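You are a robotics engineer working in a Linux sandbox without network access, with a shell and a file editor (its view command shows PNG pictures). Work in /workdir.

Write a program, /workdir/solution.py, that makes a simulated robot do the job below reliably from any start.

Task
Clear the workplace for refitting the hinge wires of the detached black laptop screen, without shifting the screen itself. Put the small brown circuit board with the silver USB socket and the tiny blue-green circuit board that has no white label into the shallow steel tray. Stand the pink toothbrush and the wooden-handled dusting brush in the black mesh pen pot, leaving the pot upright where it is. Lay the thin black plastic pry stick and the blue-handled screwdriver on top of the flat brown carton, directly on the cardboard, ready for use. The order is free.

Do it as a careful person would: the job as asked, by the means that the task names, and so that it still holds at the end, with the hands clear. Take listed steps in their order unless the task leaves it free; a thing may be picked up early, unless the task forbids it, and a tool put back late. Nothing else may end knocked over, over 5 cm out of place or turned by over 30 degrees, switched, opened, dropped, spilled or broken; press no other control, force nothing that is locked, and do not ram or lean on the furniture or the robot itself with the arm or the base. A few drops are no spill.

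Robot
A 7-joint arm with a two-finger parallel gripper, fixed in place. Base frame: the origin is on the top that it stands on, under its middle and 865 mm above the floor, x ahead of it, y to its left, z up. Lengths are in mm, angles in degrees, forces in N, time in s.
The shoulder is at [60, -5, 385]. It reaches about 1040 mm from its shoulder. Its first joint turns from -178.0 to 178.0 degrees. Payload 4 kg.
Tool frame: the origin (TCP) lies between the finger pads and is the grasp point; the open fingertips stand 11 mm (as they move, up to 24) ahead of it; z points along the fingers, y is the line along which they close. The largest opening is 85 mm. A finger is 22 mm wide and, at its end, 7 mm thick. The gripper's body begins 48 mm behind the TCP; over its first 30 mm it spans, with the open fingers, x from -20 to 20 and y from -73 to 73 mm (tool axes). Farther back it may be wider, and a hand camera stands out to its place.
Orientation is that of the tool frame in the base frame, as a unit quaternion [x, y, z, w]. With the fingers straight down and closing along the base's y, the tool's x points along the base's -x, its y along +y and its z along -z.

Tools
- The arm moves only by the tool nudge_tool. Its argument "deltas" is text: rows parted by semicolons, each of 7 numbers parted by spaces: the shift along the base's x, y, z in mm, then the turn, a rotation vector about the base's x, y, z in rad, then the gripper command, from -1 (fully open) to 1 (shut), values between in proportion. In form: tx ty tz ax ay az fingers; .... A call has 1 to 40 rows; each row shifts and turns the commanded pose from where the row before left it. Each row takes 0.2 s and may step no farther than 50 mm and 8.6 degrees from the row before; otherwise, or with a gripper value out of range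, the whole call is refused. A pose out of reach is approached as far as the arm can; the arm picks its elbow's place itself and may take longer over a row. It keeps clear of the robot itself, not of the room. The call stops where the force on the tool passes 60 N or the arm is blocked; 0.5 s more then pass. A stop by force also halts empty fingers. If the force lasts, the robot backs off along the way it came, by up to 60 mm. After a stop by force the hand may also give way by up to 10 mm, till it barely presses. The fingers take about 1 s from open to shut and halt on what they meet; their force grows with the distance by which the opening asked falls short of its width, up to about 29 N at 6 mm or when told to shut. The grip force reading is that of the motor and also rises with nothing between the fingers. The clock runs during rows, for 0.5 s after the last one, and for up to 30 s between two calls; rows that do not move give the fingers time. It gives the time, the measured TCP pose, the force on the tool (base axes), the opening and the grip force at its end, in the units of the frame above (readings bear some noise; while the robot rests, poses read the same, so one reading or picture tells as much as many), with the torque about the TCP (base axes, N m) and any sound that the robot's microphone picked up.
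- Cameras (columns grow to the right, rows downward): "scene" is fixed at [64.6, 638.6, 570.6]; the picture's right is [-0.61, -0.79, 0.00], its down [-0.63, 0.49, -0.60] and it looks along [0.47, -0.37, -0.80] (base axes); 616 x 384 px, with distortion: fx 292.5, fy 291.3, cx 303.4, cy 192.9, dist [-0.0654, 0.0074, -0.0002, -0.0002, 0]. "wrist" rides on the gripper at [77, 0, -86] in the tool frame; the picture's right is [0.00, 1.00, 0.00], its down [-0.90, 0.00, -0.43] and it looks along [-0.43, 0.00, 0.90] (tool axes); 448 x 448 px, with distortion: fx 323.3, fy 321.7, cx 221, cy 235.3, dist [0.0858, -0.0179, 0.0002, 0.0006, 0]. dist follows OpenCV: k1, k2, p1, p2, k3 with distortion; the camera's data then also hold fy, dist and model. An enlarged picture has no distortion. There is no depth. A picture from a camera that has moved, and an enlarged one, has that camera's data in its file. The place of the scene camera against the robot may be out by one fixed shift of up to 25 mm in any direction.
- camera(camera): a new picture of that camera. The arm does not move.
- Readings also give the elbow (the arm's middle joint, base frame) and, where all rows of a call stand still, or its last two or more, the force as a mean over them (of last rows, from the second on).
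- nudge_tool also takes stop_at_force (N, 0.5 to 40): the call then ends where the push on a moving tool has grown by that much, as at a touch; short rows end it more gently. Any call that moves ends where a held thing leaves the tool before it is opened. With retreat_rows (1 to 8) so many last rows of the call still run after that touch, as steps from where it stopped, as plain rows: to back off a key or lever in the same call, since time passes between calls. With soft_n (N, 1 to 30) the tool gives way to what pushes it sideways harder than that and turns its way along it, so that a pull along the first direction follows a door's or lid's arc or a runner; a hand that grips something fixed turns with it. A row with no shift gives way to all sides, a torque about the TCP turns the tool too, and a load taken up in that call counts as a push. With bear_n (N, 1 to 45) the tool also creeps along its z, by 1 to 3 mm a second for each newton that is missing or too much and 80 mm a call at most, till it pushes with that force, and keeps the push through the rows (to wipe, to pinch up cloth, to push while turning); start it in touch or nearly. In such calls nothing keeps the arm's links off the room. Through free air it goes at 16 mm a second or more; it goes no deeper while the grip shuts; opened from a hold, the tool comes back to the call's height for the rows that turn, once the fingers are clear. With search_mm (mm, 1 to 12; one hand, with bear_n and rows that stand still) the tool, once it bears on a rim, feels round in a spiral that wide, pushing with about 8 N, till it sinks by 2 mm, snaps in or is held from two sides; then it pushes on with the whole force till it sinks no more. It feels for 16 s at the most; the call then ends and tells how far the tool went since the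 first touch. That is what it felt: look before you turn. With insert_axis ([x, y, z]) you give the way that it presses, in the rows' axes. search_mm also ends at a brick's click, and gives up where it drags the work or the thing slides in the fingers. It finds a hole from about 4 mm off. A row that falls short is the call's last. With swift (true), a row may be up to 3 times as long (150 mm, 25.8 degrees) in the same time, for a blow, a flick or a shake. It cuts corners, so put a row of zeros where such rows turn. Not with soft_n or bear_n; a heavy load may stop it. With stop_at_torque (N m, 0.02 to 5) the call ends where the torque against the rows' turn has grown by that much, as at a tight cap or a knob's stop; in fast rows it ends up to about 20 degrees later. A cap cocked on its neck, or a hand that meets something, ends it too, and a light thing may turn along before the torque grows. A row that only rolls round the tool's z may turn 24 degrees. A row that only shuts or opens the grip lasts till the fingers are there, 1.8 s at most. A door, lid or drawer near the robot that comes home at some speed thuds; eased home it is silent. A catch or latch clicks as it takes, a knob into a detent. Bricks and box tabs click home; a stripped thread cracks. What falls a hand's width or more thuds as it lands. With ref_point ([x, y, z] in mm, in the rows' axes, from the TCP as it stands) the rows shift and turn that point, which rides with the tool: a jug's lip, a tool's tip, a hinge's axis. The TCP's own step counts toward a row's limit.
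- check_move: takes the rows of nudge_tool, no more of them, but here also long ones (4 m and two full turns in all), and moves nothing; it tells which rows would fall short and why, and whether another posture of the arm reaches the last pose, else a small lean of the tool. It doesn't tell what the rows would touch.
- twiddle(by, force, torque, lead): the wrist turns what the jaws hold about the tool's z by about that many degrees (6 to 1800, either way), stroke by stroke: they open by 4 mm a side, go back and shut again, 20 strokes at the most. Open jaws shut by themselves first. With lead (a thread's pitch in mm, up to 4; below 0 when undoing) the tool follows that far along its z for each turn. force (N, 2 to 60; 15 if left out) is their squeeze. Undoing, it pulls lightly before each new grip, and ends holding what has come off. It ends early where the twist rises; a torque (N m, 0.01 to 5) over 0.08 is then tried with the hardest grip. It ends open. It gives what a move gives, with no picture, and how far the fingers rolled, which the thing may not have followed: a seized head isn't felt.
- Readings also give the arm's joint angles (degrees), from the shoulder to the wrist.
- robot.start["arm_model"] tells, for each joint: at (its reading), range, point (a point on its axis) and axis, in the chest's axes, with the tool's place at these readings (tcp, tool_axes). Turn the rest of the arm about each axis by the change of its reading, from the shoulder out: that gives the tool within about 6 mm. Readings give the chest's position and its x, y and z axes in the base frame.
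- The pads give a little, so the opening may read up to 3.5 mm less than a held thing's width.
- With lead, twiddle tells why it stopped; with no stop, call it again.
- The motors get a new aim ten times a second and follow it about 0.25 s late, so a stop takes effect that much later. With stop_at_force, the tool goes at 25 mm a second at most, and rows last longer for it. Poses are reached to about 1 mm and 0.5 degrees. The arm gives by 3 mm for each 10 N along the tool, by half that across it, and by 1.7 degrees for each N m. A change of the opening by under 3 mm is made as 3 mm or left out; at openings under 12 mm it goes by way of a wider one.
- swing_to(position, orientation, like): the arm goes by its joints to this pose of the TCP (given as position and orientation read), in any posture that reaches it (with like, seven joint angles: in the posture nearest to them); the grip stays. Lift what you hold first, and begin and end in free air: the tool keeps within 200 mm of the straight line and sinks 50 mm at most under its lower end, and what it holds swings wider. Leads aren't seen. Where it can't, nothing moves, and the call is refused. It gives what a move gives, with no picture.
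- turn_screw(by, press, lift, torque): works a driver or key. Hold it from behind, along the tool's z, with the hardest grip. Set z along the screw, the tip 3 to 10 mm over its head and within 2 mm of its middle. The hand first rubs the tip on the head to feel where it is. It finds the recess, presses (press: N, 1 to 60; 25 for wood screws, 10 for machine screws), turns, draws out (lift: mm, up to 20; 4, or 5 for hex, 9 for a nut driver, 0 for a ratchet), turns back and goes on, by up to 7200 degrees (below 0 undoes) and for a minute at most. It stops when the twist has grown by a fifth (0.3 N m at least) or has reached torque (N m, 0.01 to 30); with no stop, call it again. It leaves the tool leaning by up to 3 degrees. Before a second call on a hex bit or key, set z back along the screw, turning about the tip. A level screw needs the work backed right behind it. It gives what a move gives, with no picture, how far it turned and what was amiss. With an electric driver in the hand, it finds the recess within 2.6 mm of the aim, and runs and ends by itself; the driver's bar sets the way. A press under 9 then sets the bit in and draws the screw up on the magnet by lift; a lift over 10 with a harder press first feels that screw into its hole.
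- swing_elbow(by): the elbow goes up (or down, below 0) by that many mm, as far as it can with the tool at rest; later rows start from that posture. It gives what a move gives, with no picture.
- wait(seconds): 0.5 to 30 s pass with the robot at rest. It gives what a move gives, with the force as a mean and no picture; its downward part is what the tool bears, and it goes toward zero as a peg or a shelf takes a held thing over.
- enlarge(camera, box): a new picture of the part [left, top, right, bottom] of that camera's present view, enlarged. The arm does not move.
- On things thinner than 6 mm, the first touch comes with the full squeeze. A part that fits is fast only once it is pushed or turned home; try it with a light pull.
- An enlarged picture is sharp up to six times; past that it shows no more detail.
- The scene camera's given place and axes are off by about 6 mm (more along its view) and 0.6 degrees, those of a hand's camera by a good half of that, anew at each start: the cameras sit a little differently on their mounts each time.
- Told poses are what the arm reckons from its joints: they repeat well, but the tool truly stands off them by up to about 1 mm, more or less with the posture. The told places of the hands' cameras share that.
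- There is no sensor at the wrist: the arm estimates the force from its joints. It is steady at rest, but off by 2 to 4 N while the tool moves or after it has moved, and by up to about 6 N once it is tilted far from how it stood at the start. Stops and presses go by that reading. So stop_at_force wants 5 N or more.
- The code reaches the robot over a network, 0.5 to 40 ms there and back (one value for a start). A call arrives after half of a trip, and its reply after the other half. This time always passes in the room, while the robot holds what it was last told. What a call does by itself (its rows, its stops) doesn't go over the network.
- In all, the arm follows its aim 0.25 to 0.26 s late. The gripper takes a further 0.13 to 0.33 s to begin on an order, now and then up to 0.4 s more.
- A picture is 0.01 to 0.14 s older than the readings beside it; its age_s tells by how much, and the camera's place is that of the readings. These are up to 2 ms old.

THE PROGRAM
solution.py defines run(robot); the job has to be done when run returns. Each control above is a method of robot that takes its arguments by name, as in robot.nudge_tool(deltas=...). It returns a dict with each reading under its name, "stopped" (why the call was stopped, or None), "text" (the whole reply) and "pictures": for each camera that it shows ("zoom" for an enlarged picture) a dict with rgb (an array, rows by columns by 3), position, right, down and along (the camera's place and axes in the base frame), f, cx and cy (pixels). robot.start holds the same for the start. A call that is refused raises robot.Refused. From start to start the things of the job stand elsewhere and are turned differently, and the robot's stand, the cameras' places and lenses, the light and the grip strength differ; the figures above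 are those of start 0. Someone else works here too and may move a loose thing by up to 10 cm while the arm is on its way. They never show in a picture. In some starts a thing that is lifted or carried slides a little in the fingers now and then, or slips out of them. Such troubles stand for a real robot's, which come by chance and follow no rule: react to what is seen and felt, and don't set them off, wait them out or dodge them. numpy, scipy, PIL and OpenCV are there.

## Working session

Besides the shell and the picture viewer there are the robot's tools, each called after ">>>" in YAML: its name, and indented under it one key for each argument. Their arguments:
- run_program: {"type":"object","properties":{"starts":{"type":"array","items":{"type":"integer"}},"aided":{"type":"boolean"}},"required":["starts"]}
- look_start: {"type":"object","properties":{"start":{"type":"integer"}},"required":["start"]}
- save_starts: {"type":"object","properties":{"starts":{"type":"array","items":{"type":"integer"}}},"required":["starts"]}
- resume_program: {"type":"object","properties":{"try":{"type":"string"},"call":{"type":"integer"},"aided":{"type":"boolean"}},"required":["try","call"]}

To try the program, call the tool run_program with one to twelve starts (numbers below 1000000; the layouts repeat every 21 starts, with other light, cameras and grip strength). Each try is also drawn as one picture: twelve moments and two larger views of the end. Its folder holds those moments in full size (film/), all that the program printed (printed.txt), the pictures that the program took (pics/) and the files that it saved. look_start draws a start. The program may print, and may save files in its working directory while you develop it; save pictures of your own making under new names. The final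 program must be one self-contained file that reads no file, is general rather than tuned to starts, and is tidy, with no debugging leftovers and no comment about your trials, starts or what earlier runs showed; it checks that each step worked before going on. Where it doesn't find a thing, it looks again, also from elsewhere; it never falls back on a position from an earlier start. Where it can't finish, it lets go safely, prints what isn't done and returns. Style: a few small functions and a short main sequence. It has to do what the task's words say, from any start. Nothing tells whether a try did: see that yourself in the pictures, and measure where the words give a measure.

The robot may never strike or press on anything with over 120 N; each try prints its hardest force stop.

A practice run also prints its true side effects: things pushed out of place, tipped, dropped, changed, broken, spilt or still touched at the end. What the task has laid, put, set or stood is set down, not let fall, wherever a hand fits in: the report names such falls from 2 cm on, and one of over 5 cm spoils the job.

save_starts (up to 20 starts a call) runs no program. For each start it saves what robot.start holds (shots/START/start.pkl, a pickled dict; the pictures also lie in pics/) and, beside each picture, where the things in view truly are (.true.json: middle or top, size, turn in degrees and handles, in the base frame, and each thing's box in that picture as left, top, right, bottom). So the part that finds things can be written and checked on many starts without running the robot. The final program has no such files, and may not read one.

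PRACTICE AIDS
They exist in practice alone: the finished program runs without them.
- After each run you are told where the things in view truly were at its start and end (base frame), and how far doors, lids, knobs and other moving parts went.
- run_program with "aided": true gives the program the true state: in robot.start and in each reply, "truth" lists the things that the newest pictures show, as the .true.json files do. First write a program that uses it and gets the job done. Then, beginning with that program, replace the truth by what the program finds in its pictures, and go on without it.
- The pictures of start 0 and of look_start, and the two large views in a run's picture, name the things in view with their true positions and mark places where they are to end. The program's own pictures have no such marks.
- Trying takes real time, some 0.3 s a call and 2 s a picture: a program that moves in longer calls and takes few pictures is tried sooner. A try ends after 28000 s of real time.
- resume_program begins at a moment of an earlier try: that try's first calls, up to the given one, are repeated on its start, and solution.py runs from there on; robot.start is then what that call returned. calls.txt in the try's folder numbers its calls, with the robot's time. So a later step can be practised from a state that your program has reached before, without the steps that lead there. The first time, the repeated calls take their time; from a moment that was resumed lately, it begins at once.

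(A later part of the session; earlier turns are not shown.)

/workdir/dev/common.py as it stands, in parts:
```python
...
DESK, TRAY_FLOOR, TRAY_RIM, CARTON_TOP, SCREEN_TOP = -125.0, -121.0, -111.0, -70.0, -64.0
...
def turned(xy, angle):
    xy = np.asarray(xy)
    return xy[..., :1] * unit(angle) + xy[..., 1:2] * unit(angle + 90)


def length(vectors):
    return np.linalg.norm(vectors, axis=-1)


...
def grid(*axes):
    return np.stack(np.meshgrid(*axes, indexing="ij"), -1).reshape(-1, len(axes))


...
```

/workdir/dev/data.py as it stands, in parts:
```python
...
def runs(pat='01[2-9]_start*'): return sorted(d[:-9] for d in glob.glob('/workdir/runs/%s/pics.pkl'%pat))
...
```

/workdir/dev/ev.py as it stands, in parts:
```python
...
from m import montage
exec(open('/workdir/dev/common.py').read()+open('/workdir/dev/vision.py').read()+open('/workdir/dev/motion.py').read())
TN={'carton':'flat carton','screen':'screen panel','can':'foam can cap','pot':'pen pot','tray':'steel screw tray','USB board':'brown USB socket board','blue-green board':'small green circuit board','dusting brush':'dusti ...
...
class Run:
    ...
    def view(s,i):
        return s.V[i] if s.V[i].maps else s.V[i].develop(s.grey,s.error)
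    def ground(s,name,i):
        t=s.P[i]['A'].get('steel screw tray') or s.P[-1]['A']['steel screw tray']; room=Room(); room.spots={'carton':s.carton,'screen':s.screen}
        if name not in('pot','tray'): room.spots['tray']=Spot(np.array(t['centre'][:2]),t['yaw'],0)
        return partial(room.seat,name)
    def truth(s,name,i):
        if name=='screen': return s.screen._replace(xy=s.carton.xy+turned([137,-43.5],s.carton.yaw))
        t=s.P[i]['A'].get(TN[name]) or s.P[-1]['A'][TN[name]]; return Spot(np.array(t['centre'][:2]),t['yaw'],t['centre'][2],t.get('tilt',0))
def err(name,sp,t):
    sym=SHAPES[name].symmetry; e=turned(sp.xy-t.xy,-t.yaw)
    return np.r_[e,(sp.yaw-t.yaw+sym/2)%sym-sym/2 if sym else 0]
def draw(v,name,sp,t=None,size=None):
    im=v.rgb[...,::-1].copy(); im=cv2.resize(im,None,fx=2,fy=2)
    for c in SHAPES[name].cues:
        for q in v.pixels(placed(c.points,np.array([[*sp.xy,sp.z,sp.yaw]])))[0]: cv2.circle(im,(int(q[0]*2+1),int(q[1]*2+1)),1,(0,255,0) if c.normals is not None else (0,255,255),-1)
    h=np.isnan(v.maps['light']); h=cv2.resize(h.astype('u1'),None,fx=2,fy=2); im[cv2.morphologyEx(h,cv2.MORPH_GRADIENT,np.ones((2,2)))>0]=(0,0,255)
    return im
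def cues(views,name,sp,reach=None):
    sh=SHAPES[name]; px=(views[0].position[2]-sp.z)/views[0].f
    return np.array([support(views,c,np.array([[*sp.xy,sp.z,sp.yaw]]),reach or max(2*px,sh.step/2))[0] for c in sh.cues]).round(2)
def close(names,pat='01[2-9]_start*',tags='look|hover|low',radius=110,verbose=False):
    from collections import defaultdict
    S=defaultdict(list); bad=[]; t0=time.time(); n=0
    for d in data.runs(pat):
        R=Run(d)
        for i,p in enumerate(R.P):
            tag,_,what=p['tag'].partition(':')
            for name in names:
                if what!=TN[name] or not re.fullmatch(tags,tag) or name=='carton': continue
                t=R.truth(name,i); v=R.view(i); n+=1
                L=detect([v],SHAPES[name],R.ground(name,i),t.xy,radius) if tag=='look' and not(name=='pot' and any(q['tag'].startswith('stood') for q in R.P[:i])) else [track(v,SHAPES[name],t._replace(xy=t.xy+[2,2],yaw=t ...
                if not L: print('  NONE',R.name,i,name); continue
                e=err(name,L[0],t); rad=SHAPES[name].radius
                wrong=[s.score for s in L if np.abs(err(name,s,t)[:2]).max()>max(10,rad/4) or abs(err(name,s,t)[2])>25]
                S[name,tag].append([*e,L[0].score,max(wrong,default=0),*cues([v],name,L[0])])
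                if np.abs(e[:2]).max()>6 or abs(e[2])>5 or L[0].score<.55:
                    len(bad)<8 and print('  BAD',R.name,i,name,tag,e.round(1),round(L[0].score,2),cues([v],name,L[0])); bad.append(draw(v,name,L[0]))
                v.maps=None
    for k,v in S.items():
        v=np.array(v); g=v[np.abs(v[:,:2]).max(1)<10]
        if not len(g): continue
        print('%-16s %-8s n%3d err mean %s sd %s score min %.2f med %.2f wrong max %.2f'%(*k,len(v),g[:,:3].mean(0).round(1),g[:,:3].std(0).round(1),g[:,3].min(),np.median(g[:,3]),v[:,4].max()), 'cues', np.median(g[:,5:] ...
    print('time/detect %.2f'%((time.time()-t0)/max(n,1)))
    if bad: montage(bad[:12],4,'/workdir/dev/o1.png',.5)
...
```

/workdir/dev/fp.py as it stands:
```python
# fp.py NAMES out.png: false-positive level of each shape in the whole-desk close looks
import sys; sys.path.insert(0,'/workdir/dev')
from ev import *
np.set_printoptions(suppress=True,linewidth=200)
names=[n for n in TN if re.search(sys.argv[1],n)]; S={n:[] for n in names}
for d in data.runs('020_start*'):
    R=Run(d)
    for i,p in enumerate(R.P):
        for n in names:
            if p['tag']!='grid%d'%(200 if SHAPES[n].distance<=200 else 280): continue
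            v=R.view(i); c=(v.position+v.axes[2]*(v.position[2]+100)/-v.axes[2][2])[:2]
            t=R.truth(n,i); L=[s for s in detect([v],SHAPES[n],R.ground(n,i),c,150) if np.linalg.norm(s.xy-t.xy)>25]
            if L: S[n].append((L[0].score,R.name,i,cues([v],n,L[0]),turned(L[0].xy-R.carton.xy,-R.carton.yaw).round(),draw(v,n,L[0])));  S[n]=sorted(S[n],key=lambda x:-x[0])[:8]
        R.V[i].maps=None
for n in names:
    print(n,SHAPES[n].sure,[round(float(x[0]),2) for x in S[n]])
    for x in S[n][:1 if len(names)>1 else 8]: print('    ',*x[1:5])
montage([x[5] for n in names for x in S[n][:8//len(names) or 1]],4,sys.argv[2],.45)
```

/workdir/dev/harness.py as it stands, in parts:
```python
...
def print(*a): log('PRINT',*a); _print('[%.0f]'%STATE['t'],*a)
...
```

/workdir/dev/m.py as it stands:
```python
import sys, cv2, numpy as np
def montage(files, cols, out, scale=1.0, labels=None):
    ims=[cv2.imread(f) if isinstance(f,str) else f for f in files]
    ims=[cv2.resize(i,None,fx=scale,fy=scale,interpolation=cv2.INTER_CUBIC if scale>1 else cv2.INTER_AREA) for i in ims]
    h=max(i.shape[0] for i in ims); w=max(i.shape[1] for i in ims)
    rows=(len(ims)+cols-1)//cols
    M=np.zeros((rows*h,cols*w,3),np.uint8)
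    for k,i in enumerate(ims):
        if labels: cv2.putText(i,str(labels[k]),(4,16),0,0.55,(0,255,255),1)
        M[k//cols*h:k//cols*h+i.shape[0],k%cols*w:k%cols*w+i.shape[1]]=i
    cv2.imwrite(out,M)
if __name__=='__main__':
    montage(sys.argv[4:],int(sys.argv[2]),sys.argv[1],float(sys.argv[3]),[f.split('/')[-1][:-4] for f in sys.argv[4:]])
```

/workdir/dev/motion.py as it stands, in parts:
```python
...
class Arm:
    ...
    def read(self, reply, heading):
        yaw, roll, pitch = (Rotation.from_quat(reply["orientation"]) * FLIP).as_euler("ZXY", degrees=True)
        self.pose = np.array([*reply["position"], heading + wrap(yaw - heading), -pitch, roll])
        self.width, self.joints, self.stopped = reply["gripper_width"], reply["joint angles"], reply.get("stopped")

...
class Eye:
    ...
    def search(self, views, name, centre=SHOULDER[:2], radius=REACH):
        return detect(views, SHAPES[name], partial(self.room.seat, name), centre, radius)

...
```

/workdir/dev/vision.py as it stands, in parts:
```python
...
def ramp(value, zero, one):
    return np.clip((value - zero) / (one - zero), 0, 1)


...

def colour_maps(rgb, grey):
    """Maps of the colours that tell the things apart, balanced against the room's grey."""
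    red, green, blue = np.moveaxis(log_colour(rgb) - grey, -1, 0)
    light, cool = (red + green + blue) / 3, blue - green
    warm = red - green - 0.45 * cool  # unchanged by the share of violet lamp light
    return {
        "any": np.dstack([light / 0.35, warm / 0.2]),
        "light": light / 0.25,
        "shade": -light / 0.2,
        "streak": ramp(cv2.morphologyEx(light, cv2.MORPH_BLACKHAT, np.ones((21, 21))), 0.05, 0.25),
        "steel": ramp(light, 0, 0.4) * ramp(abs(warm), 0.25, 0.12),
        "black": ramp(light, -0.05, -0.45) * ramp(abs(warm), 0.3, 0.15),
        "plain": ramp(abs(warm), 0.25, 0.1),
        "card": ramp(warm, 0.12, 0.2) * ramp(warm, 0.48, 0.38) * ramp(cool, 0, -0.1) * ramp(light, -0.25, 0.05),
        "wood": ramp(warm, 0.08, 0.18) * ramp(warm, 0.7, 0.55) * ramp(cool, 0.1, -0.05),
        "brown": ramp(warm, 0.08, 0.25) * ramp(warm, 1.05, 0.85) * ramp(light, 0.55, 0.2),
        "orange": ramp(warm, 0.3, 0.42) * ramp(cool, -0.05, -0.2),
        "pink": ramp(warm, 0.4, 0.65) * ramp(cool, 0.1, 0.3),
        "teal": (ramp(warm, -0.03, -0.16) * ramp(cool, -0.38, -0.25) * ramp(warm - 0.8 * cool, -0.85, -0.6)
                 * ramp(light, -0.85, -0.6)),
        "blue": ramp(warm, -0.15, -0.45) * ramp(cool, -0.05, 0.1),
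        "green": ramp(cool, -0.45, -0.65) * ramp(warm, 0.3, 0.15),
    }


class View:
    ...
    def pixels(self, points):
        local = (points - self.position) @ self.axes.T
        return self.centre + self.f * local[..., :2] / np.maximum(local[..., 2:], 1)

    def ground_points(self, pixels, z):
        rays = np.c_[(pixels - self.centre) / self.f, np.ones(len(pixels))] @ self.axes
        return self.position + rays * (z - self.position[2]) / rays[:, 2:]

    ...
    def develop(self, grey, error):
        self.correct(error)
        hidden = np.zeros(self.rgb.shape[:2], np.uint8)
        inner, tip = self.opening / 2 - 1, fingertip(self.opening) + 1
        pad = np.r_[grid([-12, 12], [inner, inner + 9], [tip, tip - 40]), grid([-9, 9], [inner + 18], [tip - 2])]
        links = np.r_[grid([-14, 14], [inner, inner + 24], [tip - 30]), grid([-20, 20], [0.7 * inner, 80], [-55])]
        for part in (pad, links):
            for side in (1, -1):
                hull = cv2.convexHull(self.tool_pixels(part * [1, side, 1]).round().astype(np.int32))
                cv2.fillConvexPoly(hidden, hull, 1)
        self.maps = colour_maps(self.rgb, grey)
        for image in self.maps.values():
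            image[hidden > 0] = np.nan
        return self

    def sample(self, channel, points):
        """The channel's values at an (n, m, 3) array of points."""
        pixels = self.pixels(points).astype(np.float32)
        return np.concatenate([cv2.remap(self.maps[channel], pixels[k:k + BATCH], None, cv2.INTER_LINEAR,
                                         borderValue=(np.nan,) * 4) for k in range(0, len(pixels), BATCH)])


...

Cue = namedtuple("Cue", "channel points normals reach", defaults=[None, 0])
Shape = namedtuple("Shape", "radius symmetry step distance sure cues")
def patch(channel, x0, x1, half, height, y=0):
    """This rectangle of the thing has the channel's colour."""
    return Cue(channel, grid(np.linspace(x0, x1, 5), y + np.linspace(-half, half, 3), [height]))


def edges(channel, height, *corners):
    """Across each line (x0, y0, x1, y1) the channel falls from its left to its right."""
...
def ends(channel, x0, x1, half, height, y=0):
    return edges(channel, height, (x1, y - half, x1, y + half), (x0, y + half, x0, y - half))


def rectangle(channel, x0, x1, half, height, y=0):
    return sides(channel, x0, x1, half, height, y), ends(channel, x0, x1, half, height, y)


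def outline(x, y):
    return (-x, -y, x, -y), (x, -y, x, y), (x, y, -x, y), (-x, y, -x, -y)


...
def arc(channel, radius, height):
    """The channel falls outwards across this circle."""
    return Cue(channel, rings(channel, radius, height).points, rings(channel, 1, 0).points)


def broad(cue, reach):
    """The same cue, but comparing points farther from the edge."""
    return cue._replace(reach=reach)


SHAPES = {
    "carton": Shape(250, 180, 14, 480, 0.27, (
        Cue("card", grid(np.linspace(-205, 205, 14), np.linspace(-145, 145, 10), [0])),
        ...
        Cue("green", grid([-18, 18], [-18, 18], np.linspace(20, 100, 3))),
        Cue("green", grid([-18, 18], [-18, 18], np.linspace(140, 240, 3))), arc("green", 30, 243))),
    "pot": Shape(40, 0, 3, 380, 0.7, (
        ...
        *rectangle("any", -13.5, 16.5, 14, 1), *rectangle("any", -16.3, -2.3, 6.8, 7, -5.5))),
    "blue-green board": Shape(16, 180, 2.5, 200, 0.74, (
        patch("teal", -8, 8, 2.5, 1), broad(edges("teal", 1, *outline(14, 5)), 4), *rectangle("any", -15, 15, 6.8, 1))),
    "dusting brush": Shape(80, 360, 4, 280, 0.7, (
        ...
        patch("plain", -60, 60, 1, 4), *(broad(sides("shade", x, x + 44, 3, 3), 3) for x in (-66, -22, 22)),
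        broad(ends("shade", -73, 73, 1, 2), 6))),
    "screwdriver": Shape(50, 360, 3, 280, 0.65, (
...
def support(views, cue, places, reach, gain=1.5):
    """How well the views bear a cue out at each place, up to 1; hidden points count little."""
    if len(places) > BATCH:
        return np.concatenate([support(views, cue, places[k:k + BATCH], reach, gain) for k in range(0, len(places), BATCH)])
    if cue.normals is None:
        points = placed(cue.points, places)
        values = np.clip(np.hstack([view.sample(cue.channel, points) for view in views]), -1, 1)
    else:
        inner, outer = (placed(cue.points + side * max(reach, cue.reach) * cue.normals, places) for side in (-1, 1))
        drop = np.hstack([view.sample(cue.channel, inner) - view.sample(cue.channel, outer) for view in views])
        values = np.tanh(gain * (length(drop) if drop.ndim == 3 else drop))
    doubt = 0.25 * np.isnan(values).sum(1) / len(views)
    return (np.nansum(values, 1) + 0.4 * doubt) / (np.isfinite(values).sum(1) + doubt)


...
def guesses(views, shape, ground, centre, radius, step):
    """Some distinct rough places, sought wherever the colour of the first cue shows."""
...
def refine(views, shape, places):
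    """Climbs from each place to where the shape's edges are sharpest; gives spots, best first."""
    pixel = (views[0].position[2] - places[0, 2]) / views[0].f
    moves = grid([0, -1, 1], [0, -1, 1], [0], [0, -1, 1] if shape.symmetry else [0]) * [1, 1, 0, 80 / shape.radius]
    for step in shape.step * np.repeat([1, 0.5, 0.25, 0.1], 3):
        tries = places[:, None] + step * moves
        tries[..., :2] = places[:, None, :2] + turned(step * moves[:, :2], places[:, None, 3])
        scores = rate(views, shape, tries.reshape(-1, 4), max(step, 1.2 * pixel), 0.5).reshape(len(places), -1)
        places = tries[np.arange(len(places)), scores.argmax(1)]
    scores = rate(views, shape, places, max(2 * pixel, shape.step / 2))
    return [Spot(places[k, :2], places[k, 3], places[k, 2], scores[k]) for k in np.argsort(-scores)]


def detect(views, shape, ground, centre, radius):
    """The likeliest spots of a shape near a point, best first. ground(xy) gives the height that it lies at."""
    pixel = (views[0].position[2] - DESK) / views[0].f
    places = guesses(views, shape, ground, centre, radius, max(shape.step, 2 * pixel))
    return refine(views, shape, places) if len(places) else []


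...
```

View /workdir/dev/o1.png

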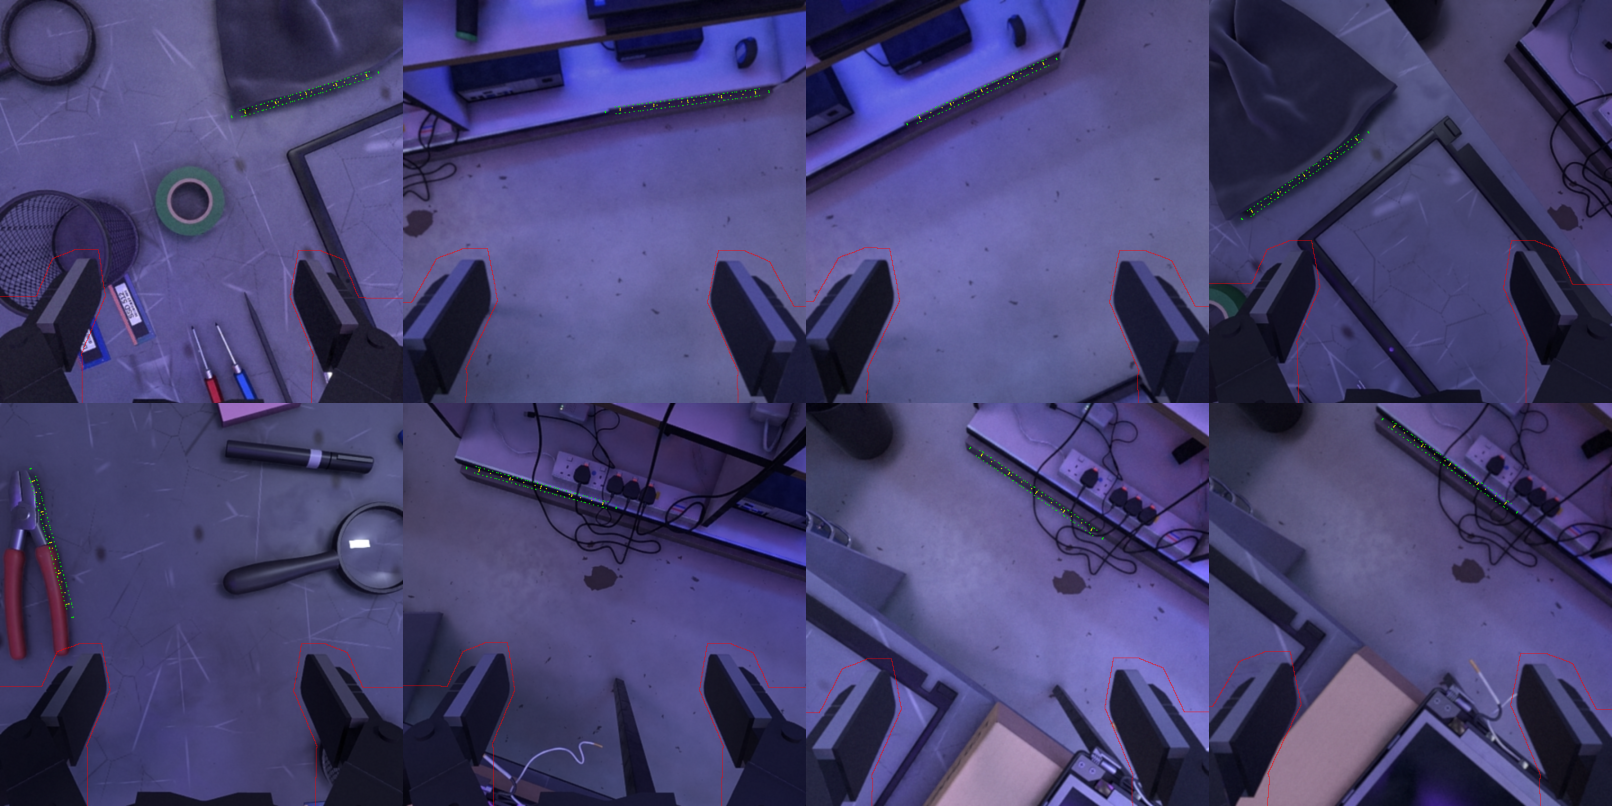

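View /workdir/dev/o2.png

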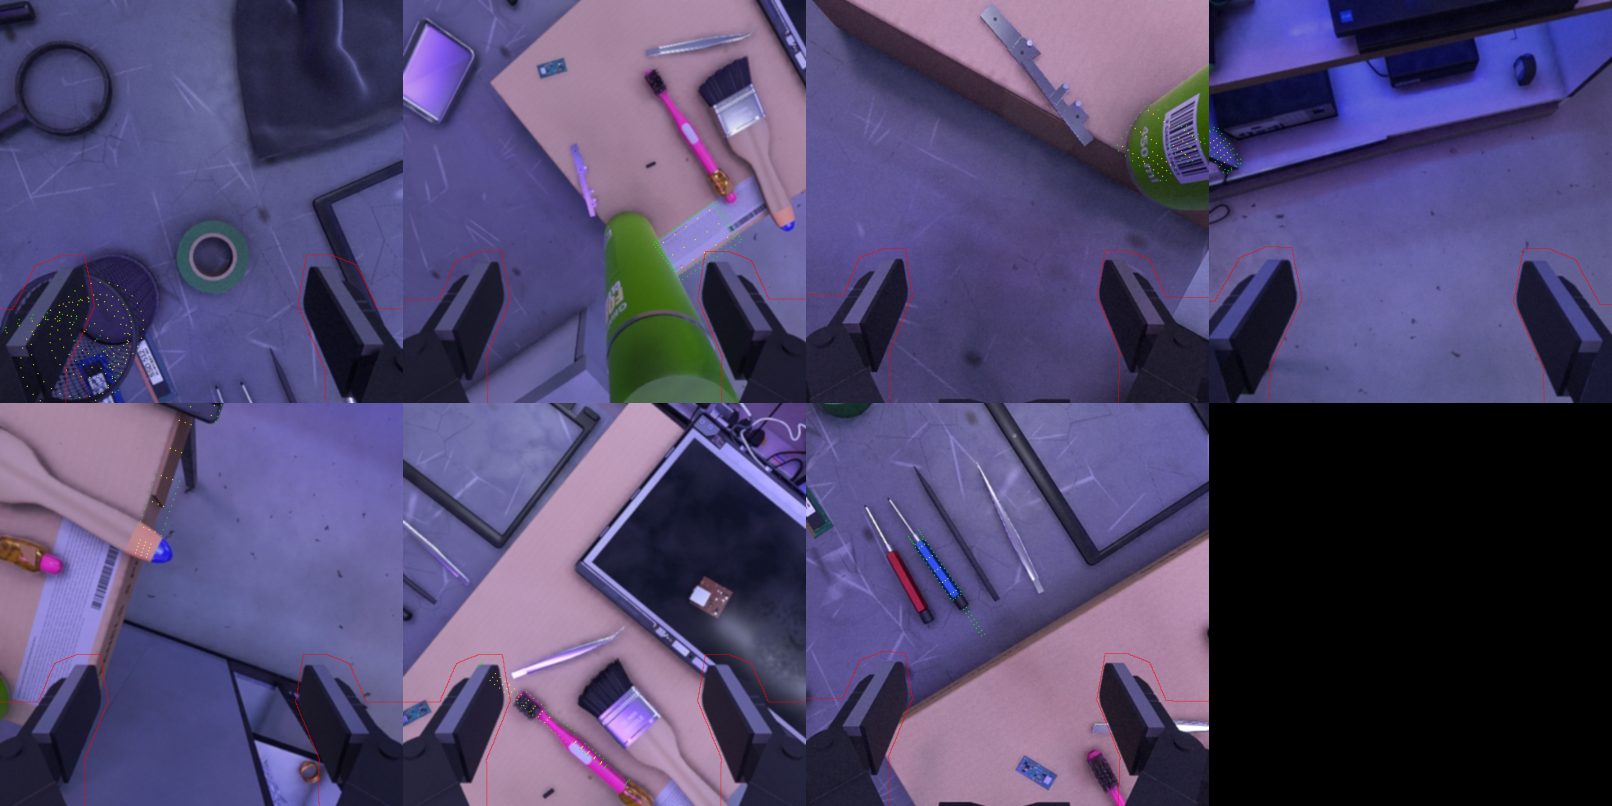

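```bash
cd /workdir && python3 - <<'E'
v=open('dev/vision.py').read()
v=v.replace('Cue = namedtuple("Cue", "channel points normals reach", defaults=[None, 0])','Cue = namedtuple("Cue", "channel points normals reach even", defaults=[None, 0, False])')
v=v.replace('''SHAPES = {
''','''def flanks(x0, x1, half):
    """The ground looks the same on both sides of this stretch of the thing."""
    return edges("any", 0, (x0, 0, x1, 0))._replace(reach=half, even=True)


SHAPES = {
''')
v=v.replace('''        values = np.tanh(gain * (length(drop) if drop.ndim == 3 else drop))
''','''        drop = length(drop) if drop.ndim == 3 else drop
        values = ramp(drop, 0.7, 0.2) if cue.even else np.tanh(gain * drop)
''')
v=v.replace('''        broad(ends("shade", -73, 73, 1, 2), 6))),''','''        broad(ends("shade", -73, 73, 1, 2), 6), flanks(-60, 60, 11), flanks(-76, -60, 10), flanks(60, 76, 10))),''')
open('dev/vision.py','w').write(v)
e=open('dev/ev.py').read()
e=e.replace("t=R.truth(name,i); v=R.view(i); n+=1","t=R.truth(name,i); v=R.view(i); n+=1\n                if length(v.pixels(np.r_[t.xy,t.z])-v.centre)>(100 if tag=='look' else 200) or (t.score>30 and name!='pot'): continue")
e=e.replace("tags='look|hover|low'","tags='look|hover|low|check'").replace("""if what!=TN[name] or not""","""if tag=='check' and name!='pot': continue
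                if what!=TN[name] or not""")
open('dev/ev.py','w').write(e)
E
python3 dev/fp.py 'stick' /tmp/o1.png > /tmp/a.txt & python3 dev/ev.py cv 'stick|green|tray|USB' '01[4789]_start*'; wait; cat /tmp/a.txt
```

```text
  BAD 31 20 blue-green board low [-0.2 -0.   0.1] 0.55 [0.29 0.34 1.   1.  ]
  BAD 35 38 pry stick look [-7.7 -0.7 -1.3] 0.76 [1.   0.99 0.9  0.91 1.   0.84 1.   1.   0.96 0.62 0.46 1.  ]
  BAD 35 41 pry stick hover [-6.2  0.  -0.9] 0.88 [1.   1.   0.9  0.9  1.   1.   1.   0.99 0.92 0.74 1.   0.81]
  BAD 35 45 pry stick hover [-9.6  0.4 -2.3] 0.76 [1.   0.99 0.9  0.91 1.   1.   1.   0.99 0.66 0.87 0.79 0.48]
  BAD 35 46 pry stick hover [-12.3   1.6   0.3] 0.77 [1.   0.93 0.91 0.88 0.94 0.91 1.   1.   0.62 0.78 0.71 0.58]
  BAD 38 45 pry stick look [-6.6  1.5  0.3] 0.96 [1.   1.   0.91 0.91 1.   1.   1.   1.   1.   1.   1.   1.  ]
  BAD 38 52 pry stick look [-6.4  0.9  0.3] 0.96 [1.   1.   0.91 0.91 0.97 1.   1.   1.   1.   1.   1.   1.  ]
  BAD 40 66 pry stick hover [14.9  2.6 -0.4] 0.68 [0.95 0.94 0.4  0.4  0.96 1.   1.   0.76 0.81 0.9  1.   0.4 ]
tray             look     n125 err mean [-0.3 -0.2  0. ] sd [1.1 0.8 0.5] score min 0.74 med 0.84 wrong max 0.53 cues [0.85 1.   1.   0.8  0.81]
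USB board        look     n 47 err mean [-0.1  0.3  0.1] sd [0.8 0.6 0.8] score min 0.81 med 0.89 wrong max 0.77 cues [0.97 1.   1.   0.99 0.77 0.95 0.95]
USB board        hover    n 35 err mean [-0.   0.3 -0.1] sd [0.7 0.7 0.9] score min 0.64 med 0.91 wrong max 0.00 cues [0.96 1.   1.   0.96 0.83 1.   1.  ]
USB board        low      n 10 err mean [-0.1  0.  -0.1] sd [0.7 0.5 0.6] score min 0.77 med 0.89 wrong max 0.00 cues [0.91 0.95 1.   0.96 0.76 1.   1.  ]
blue-green board look     n 48 err mean [-0.6  0.1 -0.1] sd [0.5 0.5 1.5] score min 0.74 med 0.81 wrong max 0.68 cues [0.81 0.68 1.   1.  ]
blue-green board hover    n 39 err mean [-0.2 -0.   1. ] sd [0.8 0.6 1.1] score min 0.58 med 0.78 wrong max 0.00 cues [0.74 0.64 1.   1.  ]
blue-green board low      n 13 err mean [ 0.2 -0.1  0.4] sd [0.8 0.4 1.1] score min 0.55 med 0.74 wrong max 0.00 cues [0.73 0.57 1.   1.  ]
pry stick        look     n 57 err mean [-4.   0.9 -0.1] sd [1.8 1.  0.4] score min 0.76 med 0.96 wrong max 0.77 cues [1.   1.   0.91 0.91 1.   1.   1.   1.   1.   1.   1.   1.  ]
pry stick        hover    n 34 err mean [-2.3  1.5 -0.4] sd [2.8 1.  0.5] score min 0.76 med 0.95 wrong max 0.00 cues [1.   1.   0.91 0.91 1.   1.   1.   1.   1.   0.91 0.95 1.  ]
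pry stick        low      n  8 err mean [ 0.1  1.5 -0.2] sd [3.2 0.5 0.3] score min 0.76 med 0.94 wrong max 0.00 cues [1.   1.   0.91 0.9  1.   1.   1.   1.   0.99 0.88 0.9  1.  ]
time/detect 0.21
pry stick 0.82 [0.8, 0.78, 0.77, 0.76, 0.75, 0.74, 0.72, 0.72]
     55 31 [0.96 0.88 0.65 0.9  1.   0.82 0.97 0.88 0.66 0.94 1.   0.81] [-790.  543.]
     39 19 [1.   0.86 0.64 0.63 1.   0.87 0.98 0.94 0.6  0.98 1.   0.72] [-682.  253.]
     39 31 [0.99 0.85 0.6  0.86 1.   0.87 0.97 0.79 0.57 0.95 1.   0.84] [-755.  536.]
     49 19 [0.97 0.82 0.61 0.6  1.   0.88 0.98 0.86 0.63 0.99 1.   0.66] [-682.  286.]
     41 31 [0.99 0.87 0.58 0.8  1.   0.89 0.98 0.82 0.52 0.98 1.   0.85] [-750.  609.]
     55 19 [1.   0.84 0.61 0.58 1.   0.71 0.98 0.91 0.56 1.   0.78 0.74] [-718.  326.]
     55 18 [0.99 0.87 0.69 0.52 1.   0.92 0.96 0.55 0.49 1.   0.9  0.93] [-657.   83.]
     49 31 [0.96 0.8  0.53 0.53 1.   0.9  0.97 0.77 0.5  0.92 0.9  1.  ] [-753.  553.]
```

```bash
cd /workdir && cat > dev/cl.py <<'E'
# cl.py GLOB name channel half tagregex [n]: rectified crops of a thing in close pictures (worst scores first), with a colour map
import sys; sys.path.insert(0,'/workdir/dev')
from ev import *
np.set_printoptions(suppress=True,linewidth=200); out=[]; name=sys.argv[2]; h=float(sys.argv[4])
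for d in data.runs(sys.argv[1]):
    R=Run(d); mine=[]
    for i,p in enumerate(R.P):
        if not re.match(sys.argv[5],p['tag']) or not p['tag'].endswith(TN[name]): continue
        t=R.truth(name,i); t=t._replace(z=R.ground(name,i)(t.xy[None])[0]); v=R.view(i)
        if length(v.pixels(np.r_[t.xy,t.z])-v.centre)>130: continue
        s=refine([v],SHAPES[name],np.array([[*t.xy,t.z,t.yaw]]))[0]
        a=np.linspace(-h,h,130); pts=np.c_[t.xy+turned(grid(a,a),t.yaw),np.full(130*130,t.z+2)].reshape(130,130,3)
        v.maps['rgb']=v.rgb[...,::-1].astype('f4'); m=np.nan_to_num(v.sample(sys.argv[3],pts),nan=.5)
        mine.append((s.score,'%s/%d %.2f'%(R.name,i,s.score),np.vstack([np.clip(np.nan_to_num(v.sample('rgb',pts))*1.2,0,255),np.dstack([np.clip(m,0,1)*255]*3)]).astype('u1'),cues([v],name,s))); v.maps=None
    out+=sorted(mine,key=lambda x:x[0])[:2]
out=sorted(out,key=lambda x:x[0])[:int(sys.argv[6]) if len(sys.argv)>6 else 24]
for o in out[:4]: print(o[1],o[3])
montage([o[2] for o in out],12,'/workdir/dev/o1.png',1,[o[1] for o in out])
E
python3 dev/cl.py '01[4789]_start*' 'blue-green board' teal 24 'look|hover'
```

```text
40/47 0.58 [0.42 0.34 1.   1.  ]
3/22 0.59 [0.34 0.46 1.   1.  ]
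39/20 0.65 [0.43 0.53 1.   1.  ]
41/34 0.67 [0.48 0.56 1.   0.97]
```

View /workdir/dev/o1.png

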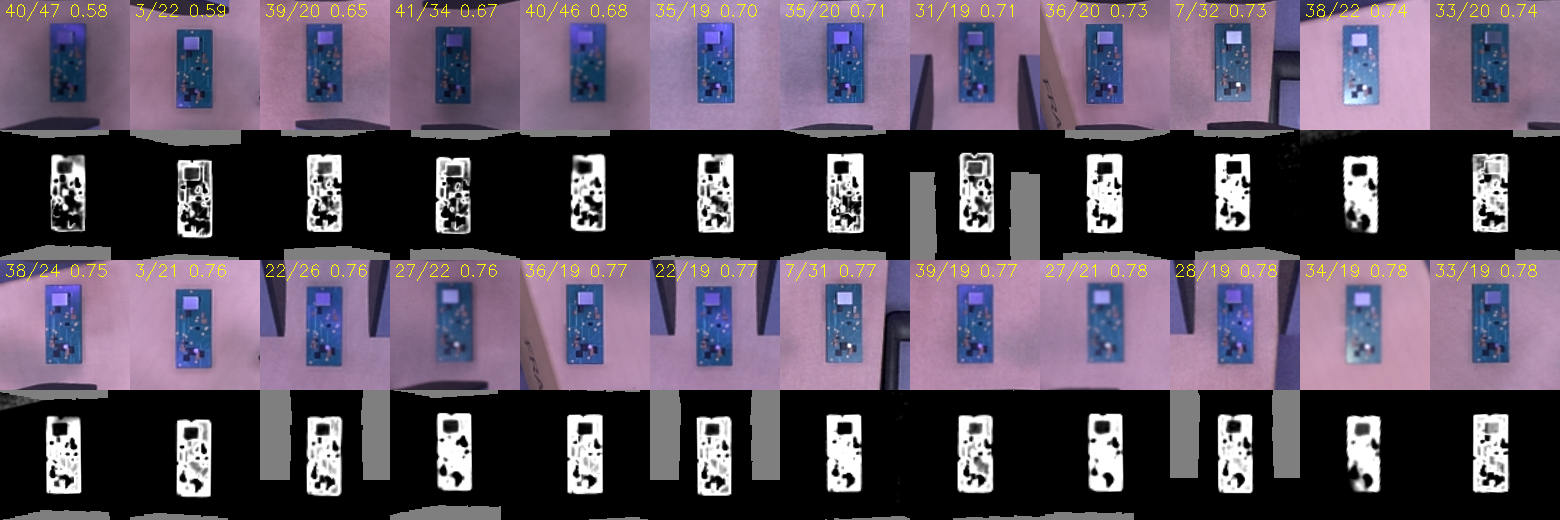

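```bash
cd /workdir && python3 - <<'E'
v=open('dev/vision.py').read()
v=v.replace("def colour_maps(rgb, grey):","def colour_maps(rgb, grey, pixel):")
old=v[v.index('        "teal": ('):v.index('        "blue":')]
v=v.replace(old,'''        "teal": cv2.morphologyEx(teal, cv2.MORPH_CLOSE, np.ones((1 + 2 * int(3.5 / pixel),) * 2)),
''')
v=v.replace('''    return {
        "any"''','''    teal = (ramp(warm, -0.03, -0.16) * ramp(cool, -0.38, -0.25) * ramp(warm - 0.8 * cool, -0.85, -0.6)
            * ramp(light, -0.85, -0.6))
    return {
        "any"''')
v=v.replace("colour_maps(self.rgb, grey)","colour_maps(self.rgb, grey, self.pixel_size(DESK))")
v=v.replace('''    def ground_points(''','''    def pixel_size(self, z):
        return (self.position[2] - z) / self.f

    def ground_points(''')
v=v.replace("    pixel = (views[0].position[2] - places[0, 2]) / views[0].f\n","    pixel = views[0].pixel_size(places[0, 2])\n")
v=v.replace('''    pixel = (views[0].position[2] - DESK) / views[0].f
    places = guesses(views, shape, ground, centre, radius, max(shape.step, 2 * pixel))''','''    places = guesses(views, shape, ground, centre, radius, max(shape.step, 2 * views[0].pixel_size(DESK)))''')
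v=v.replace('''patch("teal", -8, 8, 2.5, 1), broad(edges("teal", 1, *outline(14, 5)), 4), *rectangle("any", -15, 15, 6.8, 1))),''','''patch("teal", -8, 8, 2.5, 1), *(broad(cue, 3.5) for cue in rectangle("teal", -14, 14, 5.5, 1)),
        *rectangle("any", -15, 15, 6.8, 1))),''')
open('dev/vision.py','w').write(v)
E
(python3 dev/fp.py 'green' dev/o2.png;python3 dev/ev.py s 'stick' '020_start*' ) > /tmp/a.txt & python3 dev/ev.py cv 'green' '01[4789]_start*'; python3 dev/ev.py s 'green' '0[12][47890]_start*' | tail -5; wait; cat /tmp/a.txt
```

```text
blue-green board look     n 48 err mean [-0.3  0.2  0.5] sd [0.5 0.5 0.6] score min 0.92 med 0.94 wrong max 0.69 cues [1.   0.91 0.91 1.   1.  ]
blue-green board hover    n 39 err mean [-0.2 -0.   0.4] sd [0.6 0.5 0.4] score min 0.91 med 0.94 wrong max 0.00 cues [1.   0.91 0.91 1.   1.  ]
blue-green board low      n 13 err mean [ 0.  -0.   0.3] sd [0.7 0.4 0.6] score min 0.93 med 0.94 wrong max 0.00 cues [1.   0.91 0.91 1.   1.  ]
time/detect 0.23
  BAD 37 blue-green board true 0.77 [0.81 0.74 0.63 0.98 0.97] false 0.72 [0.8  0.6  0.78 0.85 0.89] [-238.  342.]
  BAD 38 blue-green board true 0.64 [0.73 0.64 0.42 0.96 0.93] false 0.73 [0.84 0.6  0.79 0.81 0.86] [-239.  342.]
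  BAD 40 blue-green board true 0.57 [0.7  0.57 0.29 0.94 0.92] false 0.72 [0.84 0.6  0.83 0.77 0.85] [-235.  342.]
  BAD 39 blue-green board true 0.71 [0.82 0.71 0.54 0.94 0.94] false 0.68 [0.74 0.56 0.76 0.8  0.88] [-233.  342.]
blue-green board err mean [-0.7  0.   0.6] sd [1.1 1.  1.5] true min 0.57 med 0.74  false max 0.73 med 0.69  time 0.9
blue-green board 0.74 [0.72, 0.71, 0.71, 0.7, 0.7, 0.7, 0.7, 0.69]
     49 41 [1.   0.63 0.57 0.96 0.85] [ 17. 165.]
     52 44 [0.96 0.66 0.68 0.65 0.72] [ 437. -443.]
     41 58 [0.75 0.64 0.76 0.69 0.83] [423. 100.]
     39 46 [0.7  0.64 0.71 0.77 0.82] [-182.  356.]
     52 42 [0.98 0.53 0.67 0.9  0.78] [  -1. -663.]
     55 40 [1.   0.86 0.53 0.89 0.66] [-109.  241.]
     52 56 [0.99 0.88 0.53 0.68 0.75] [ 559. -214.]
     52 39 [0.87 0.54 0.68 0.67 0.99] [ -42. -176.]
pry stick        err mean [-2.6  1.1  0.3] sd [1.7 1.4 0.1] true min 0.87 med 0.89  false max 0.62 med 0.55  time 5.6
```

```bash
cd /workdir && python3 - <<'E'
v=open('dev/vision.py').read()
v=v.replace('''"teal": cv2.morphologyEx(teal, cv2.MORPH_CLOSE, np.ones((1 + 2 * int(3.5 / pixel),) * 2)),''','''"teal": cv2.erode(cv2.dilate(teal, np.ones((speck + 2,) * 2)), np.ones((speck,) * 2)),''')
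v=v.replace('''            * ramp(light, -0.85, -0.6))
''','''            * ramp(light, -0.85, -0.6))
    speck = 1 + 2 * int(3.5 / pixel)  # the small parts on a board take its colour
''')
v=v.replace('Shape(16, 180, 2.5, 200, 0.74','Shape(16, 180, 2.5, 200, 0.8')
open('dev/vision.py','w').write(v)
E
cat > dev/can.py <<'E'
import sys; sys.path.insert(0,'/workdir/dev')
from ev import *
np.set_printoptions(suppress=True,linewidth=200); ims=[]; name=sys.argv[2]
for d in data.runs(sys.argv[1]):
    R=Run(d); i=next((i for i,p in enumerate(R.P) if p['tag'].startswith('look') and name in p['tag']),None)
    if i is None: continue
    v=R.view(i); t=R.truth(name,i); L=detect([v],SHAPES[name],R.ground(name,i),t.xy,130); print(R.name,err(name,L[0],t).round(1),round(L[0].score,2),cues([v],name,L[0]))
    ims.append(np.vstack([draw(v,name,L[0]),cv2.resize(np.dstack([np.clip(np.nan_to_num(v.maps[sys.argv[3]],nan=.5),0,1)*255]*3).astype('u1'),None,fx=2,fy=2)]))
montage(ims[:5],5,'/workdir/dev/o1.png',.34)
E
(python3 dev/fp.py 'green' dev/o2.png | head -2; python3 dev/can.py '020*' can green) > /tmp/a.txt &  python3 dev/ev.py s 'green' '0[12][47890]_start*' | tail -3; wait; cat /tmp/a.txt
```

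```text
  BAD 40 blue-green board true 0.72 [0.9  0.73 0.53 0.94 0.92] false 0.69 [0.98 0.52 0.84 0.77 0.85] [-235.  400.]
  BAD 52 blue-green board true 0.74 [0.93 0.7  0.57 0.96 0.92] false 0.67 [0.95 0.69 0.55 0.82 0.7 ] [-182.  356.]
blue-green board err mean [-0.1  0.  -0. ] sd [1.1 1.  0.9] true min 0.72 med 0.85  false max 0.73 med 0.69  time 1.0
blue-green board 0.8 [0.76, 0.75, 0.73, 0.72, 0.72, 0.7, 0.7, 0.7]
     49 58 [0.73 0.77 0.73 0.84 0.81] [421.  66.]
39 [ 0.2 -1.8  0. ] 0.74 [1.   0.98 0.52]
41 [ 3.  -3.1  0. ] 0.77 [0.84 0.89 0.69]
49 [0.3 2.3 0. ] 0.62 [0.6  0.95 0.49]
52 [2.7 0.3 0. ] 0.75 [1.   1.   0.53]
55 [ 1.5 -2.2  0. ] 0.76 [1.   1.   0.55]
```

View /workdir/dev/o1.png

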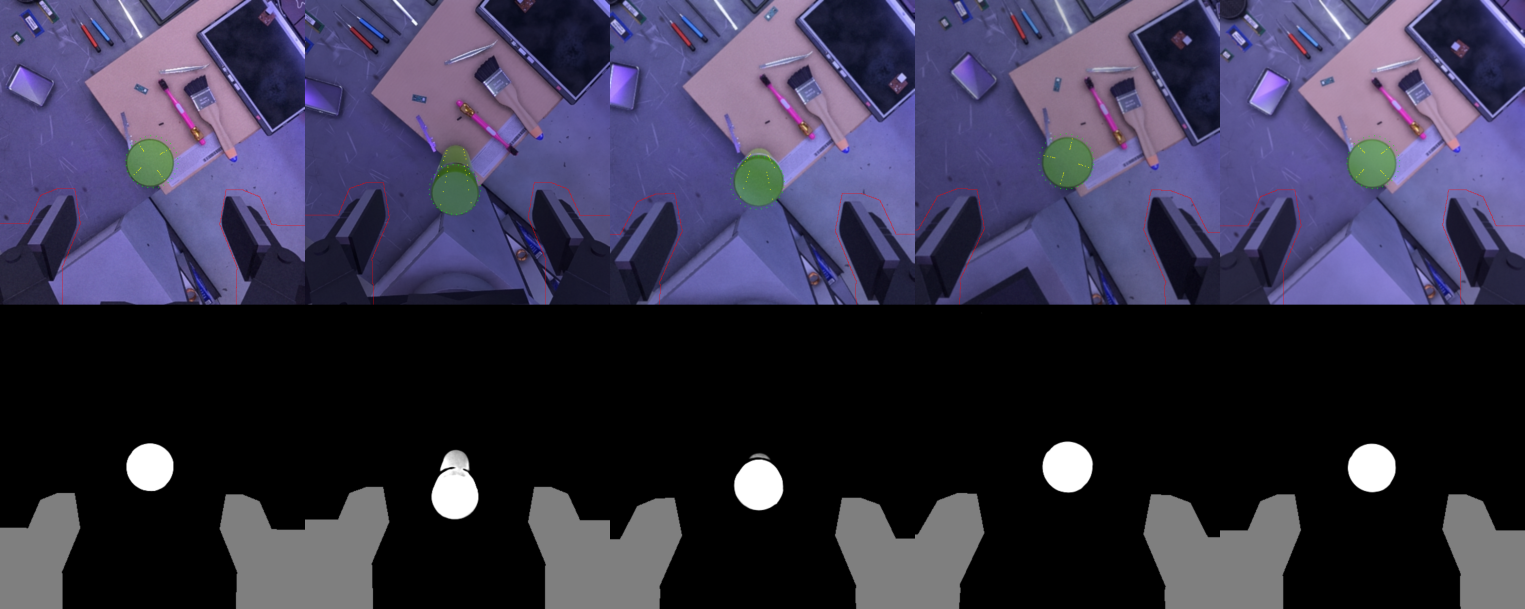

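```bash
cd /workdir && python3 - <<'E'
v=open('dev/vision.py').read()
v=v.replace('"green": ramp(cool, -0.45, -0.65) * ramp(warm, 0.3, 0.15),','"green": ramp(cool, -0.45, -0.65) * ramp(warm, 0.7, 0.5),')
v=v.replace('arc("green", 30, 243))),','broad(arc("green", 28.5, 243), 4))),')
open('dev/vision.py','w').write(v)
E
(python3 dev/ev.py s 'can' '020_start*' | tail -1;  python3 dev/ev.py s 'can' '01[789]_start*' | tail -1;  python3 dev/can.py '020*' can green;  python3 dev/can.py '019*' can green) > /tmp/a.txt &  python3 dev/ev.py s 'pot|tray|USB|carton|screen' '020_start*' ; wait; cat /tmp/a.txt; python3 dev/can.py '0[12][90]*' pot shade
```

```text
  BAD 41 pot true 0.65 [0.83 0.86 0.71 0.99 0.42 0.64] false 0.62 [0.98 0.96 0.41 0.97 0.45 0.47] [ 23. 579.]
  BAD 52 pot true 0.63 [0.9  0.94 0.75 0.97 0.37 0.54] false 0.58 [0.78 0.8  0.53 0.74 0.47 0.47] [-299. -634.]
carton           err mean [-0.4  2.3  0. ] sd [0.9 1.  0.2] true min 0.40 med 0.43  false max 0.19 med 0.15  time 1.6
screen           err mean [ 0.6  0.6 -0.2] sd [1.4 1.2 0.2] true min 0.90 med 0.93  false max 0.39 med 0.00  time 1.2
pot              err mean [-2.3 -0.1  0. ] sd [1.6 1.3 0. ] true min 0.62 med 0.65  false max 0.62 med 0.55  time 1.1
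tray             err mean [-0.9  1.   0.6] sd [0.8 1.4 1.7] true min 0.62 med 0.79  false max 0.48 med 0.32  time 11.0
USB board        err mean [ 0.3 -0.6 -2.9] sd [2.2 1.3 0.8] true min 0.88 med 0.94  false max 0.82 med 0.73  time 2.1
can              err mean [ 2.5 -1.7  0. ] sd [1.2 1.  0. ] true min 0.60 med 0.74  false max 0.45 med 0.34  time 0.2
can              err mean [1.4 0.  0. ] sd [4.5 3.7 0. ] true min 0.52 med 0.63  false max 0.55 med 0.50  time 0.1
39 [0. 0. 0.] 0.95 [1.   1.   0.91]
41 [ 2.6 -2.7  0. ] 0.9 [0.98 0.87 0.87]
49 [-1.2  1.3  0. ] 0.78 [0.62 0.99 0.9 ]
52 [0. 0. 0.] 0.95 [1.   1.   0.91]
55 [0. 0. 0.] 0.95 [1.   1.   0.91]
36 [0. 0. 0.] 0.95 [1.   1.   0.91]
39 [0. 0. 0.] 0.95 [1.   1.   0.91]
7 [0. 0. 0.] 0.95 [1.   1.   0.91]
36 [-1.7  0.7  0. ] 0.83 [0.92 0.96 0.68 1.   0.9  0.86]
39 [-1.3  0.9  0. ] 0.82 [1.   1.   0.57 1.   1.   0.96]
41 [-1.4 -0.7  0. ] 0.8 [1.   1.   0.53 1.   0.99 0.95]
7 [-1.7  1.8  0. ] 0.86 [1.   1.   0.68 1.   0.99 0.93]
39 [-3.   0.9  0. ] 0.83 [1.   1.   0.6  1.   0.99 0.96]
41 [0.3 0.4 0. ] 0.83 [1.   1.   0.61 1.   0.99 0.97]
49 [-0.8  0.5  0. ] 0.82 [1.   1.   0.59 1.   0.99 0.91]
52 [-0.2  2.   0. ] 0.84 [1.   1.   0.63 1.   1.   0.98]
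55 [-1.3  2.   0. ] 0.8 [1.   1.   0.53 1.   1.   0.96]
```

View /workdir/dev/o1.png

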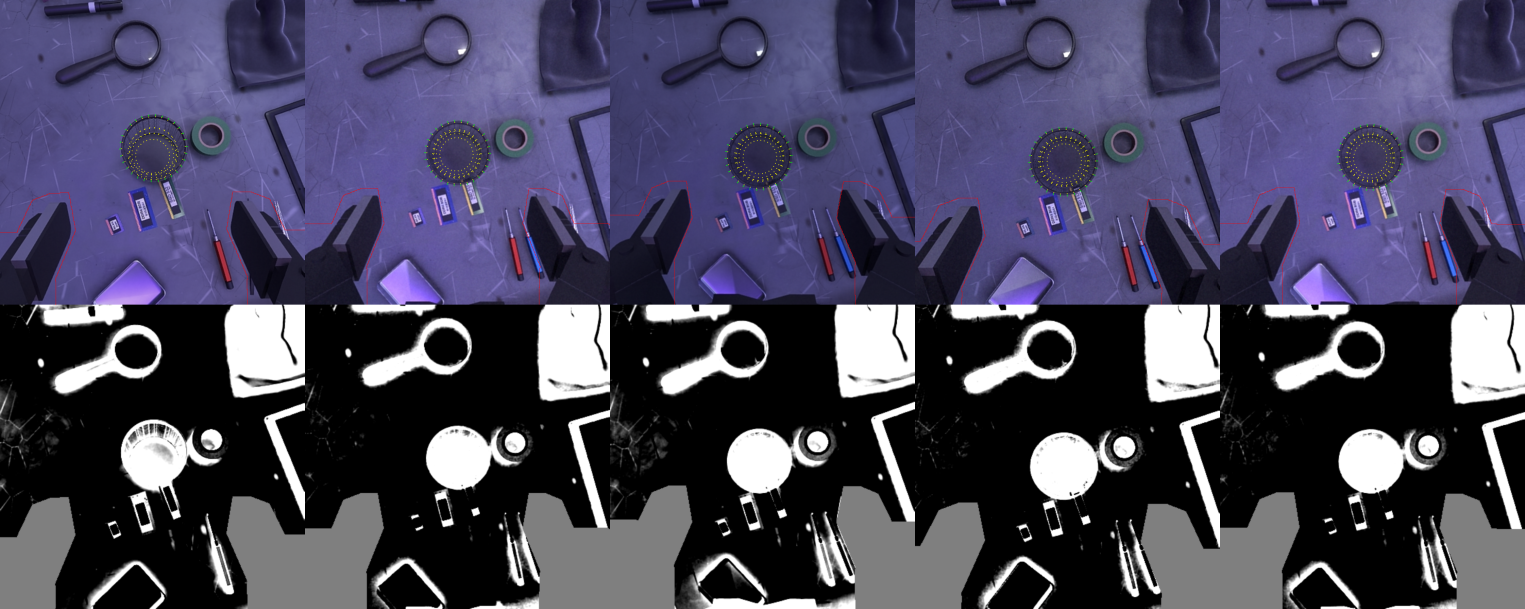

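```bash
cd /workdir && sed -i 's/broad(arc("green", 28.5, 243), 4)/broad(arc("green", 28.5, 243), 3)/' dev/vision.py && cat > dev/jit.py <<'E'
# jit.py GLOB NAMES: does the close search find the true match whatever the phase of its grid?
import sys; sys.path.insert(0,'/workdir/dev')
from ev import *
np.set_printoptions(suppress=True,linewidth=200); rng=np.random.default_rng(0); from collections import defaultdict
names=[n for n in TN if re.search(sys.argv[2],n)]; S=defaultdict(list)
for d in data.runs(sys.argv[1]):
    R=Run(d)
    for i,p in enumerate(R.P):
        for name in names:
            if p['tag']!='look:'+TN[name]: continue
            t=R.truth(name,i); v=R.view(i)
            if length(v.pixels(np.r_[t.xy,t.z])-v.centre)>100 or t.score>30: continue
            g=R.ground(name,i); best=refine([v],SHAPES[name],np.array([[*t.xy,g(t.xy[None])[0],t.yaw]]))[0].score
            for k in range(2):
                L=detect([v],SHAPES[name],g,t.xy+rng.uniform(-20,20,2),130); s=L[0].score if L else 0; S[name].append(s)
                if s<best-.06 or s<SHAPES[name].sure+.03: print(R.name,i,name,'%.2f of %.2f'%(s,best),err(name,L[0],t).round(1) if L else '',cues([v],name,L[0]) if L else '')
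            v.maps=None
for n in S: print(n,len(S[n]),np.quantile(S[n],[0,.05,.5]).round(2))
E
python3 dev/jit.py '01[789]*' 'tray' > /tmp/a.txt & python3 dev/jit.py '01[789]*' 'board|brush|stick|driver'; wait; cat /tmp/a.txt
```

```text
35 38 pry stick 0.76 of 0.73 [-7.8 -0.7 -1.3] [1.   0.99 0.9  0.91 1.   0.86 1.   1.   0.96 0.62 0.46 1.  ]
35 38 pry stick 0.73 of 0.73 [-1.5  0.5  1.5] [1.   0.96 0.9  0.91 1.   0.81 0.97 1.   0.99 0.5  0.4  1.  ]
USB board 74 [0.81 0.82 0.88]
blue-green board 70 [0.93 0.94 0.94]
dusting brush 24 [0.91 0.94 0.96]
toothbrush 24 [0.73 0.75 0.87]
pry stick 72 [0.73 0.91 0.96]
screwdriver 76 [0.79 0.86 0.9 ]
3 17 tray 0.74 of 0.84 [-0.3 -0.6 -0.5] [0.89 1.   1.   0.8  0.52]
3 23 tray 0.74 of 0.85 [-0.3 -0.7 -0.5] [0.86 1.   1.   0.78 0.52]
tray 162 [0.74 0.77 0.82]
```

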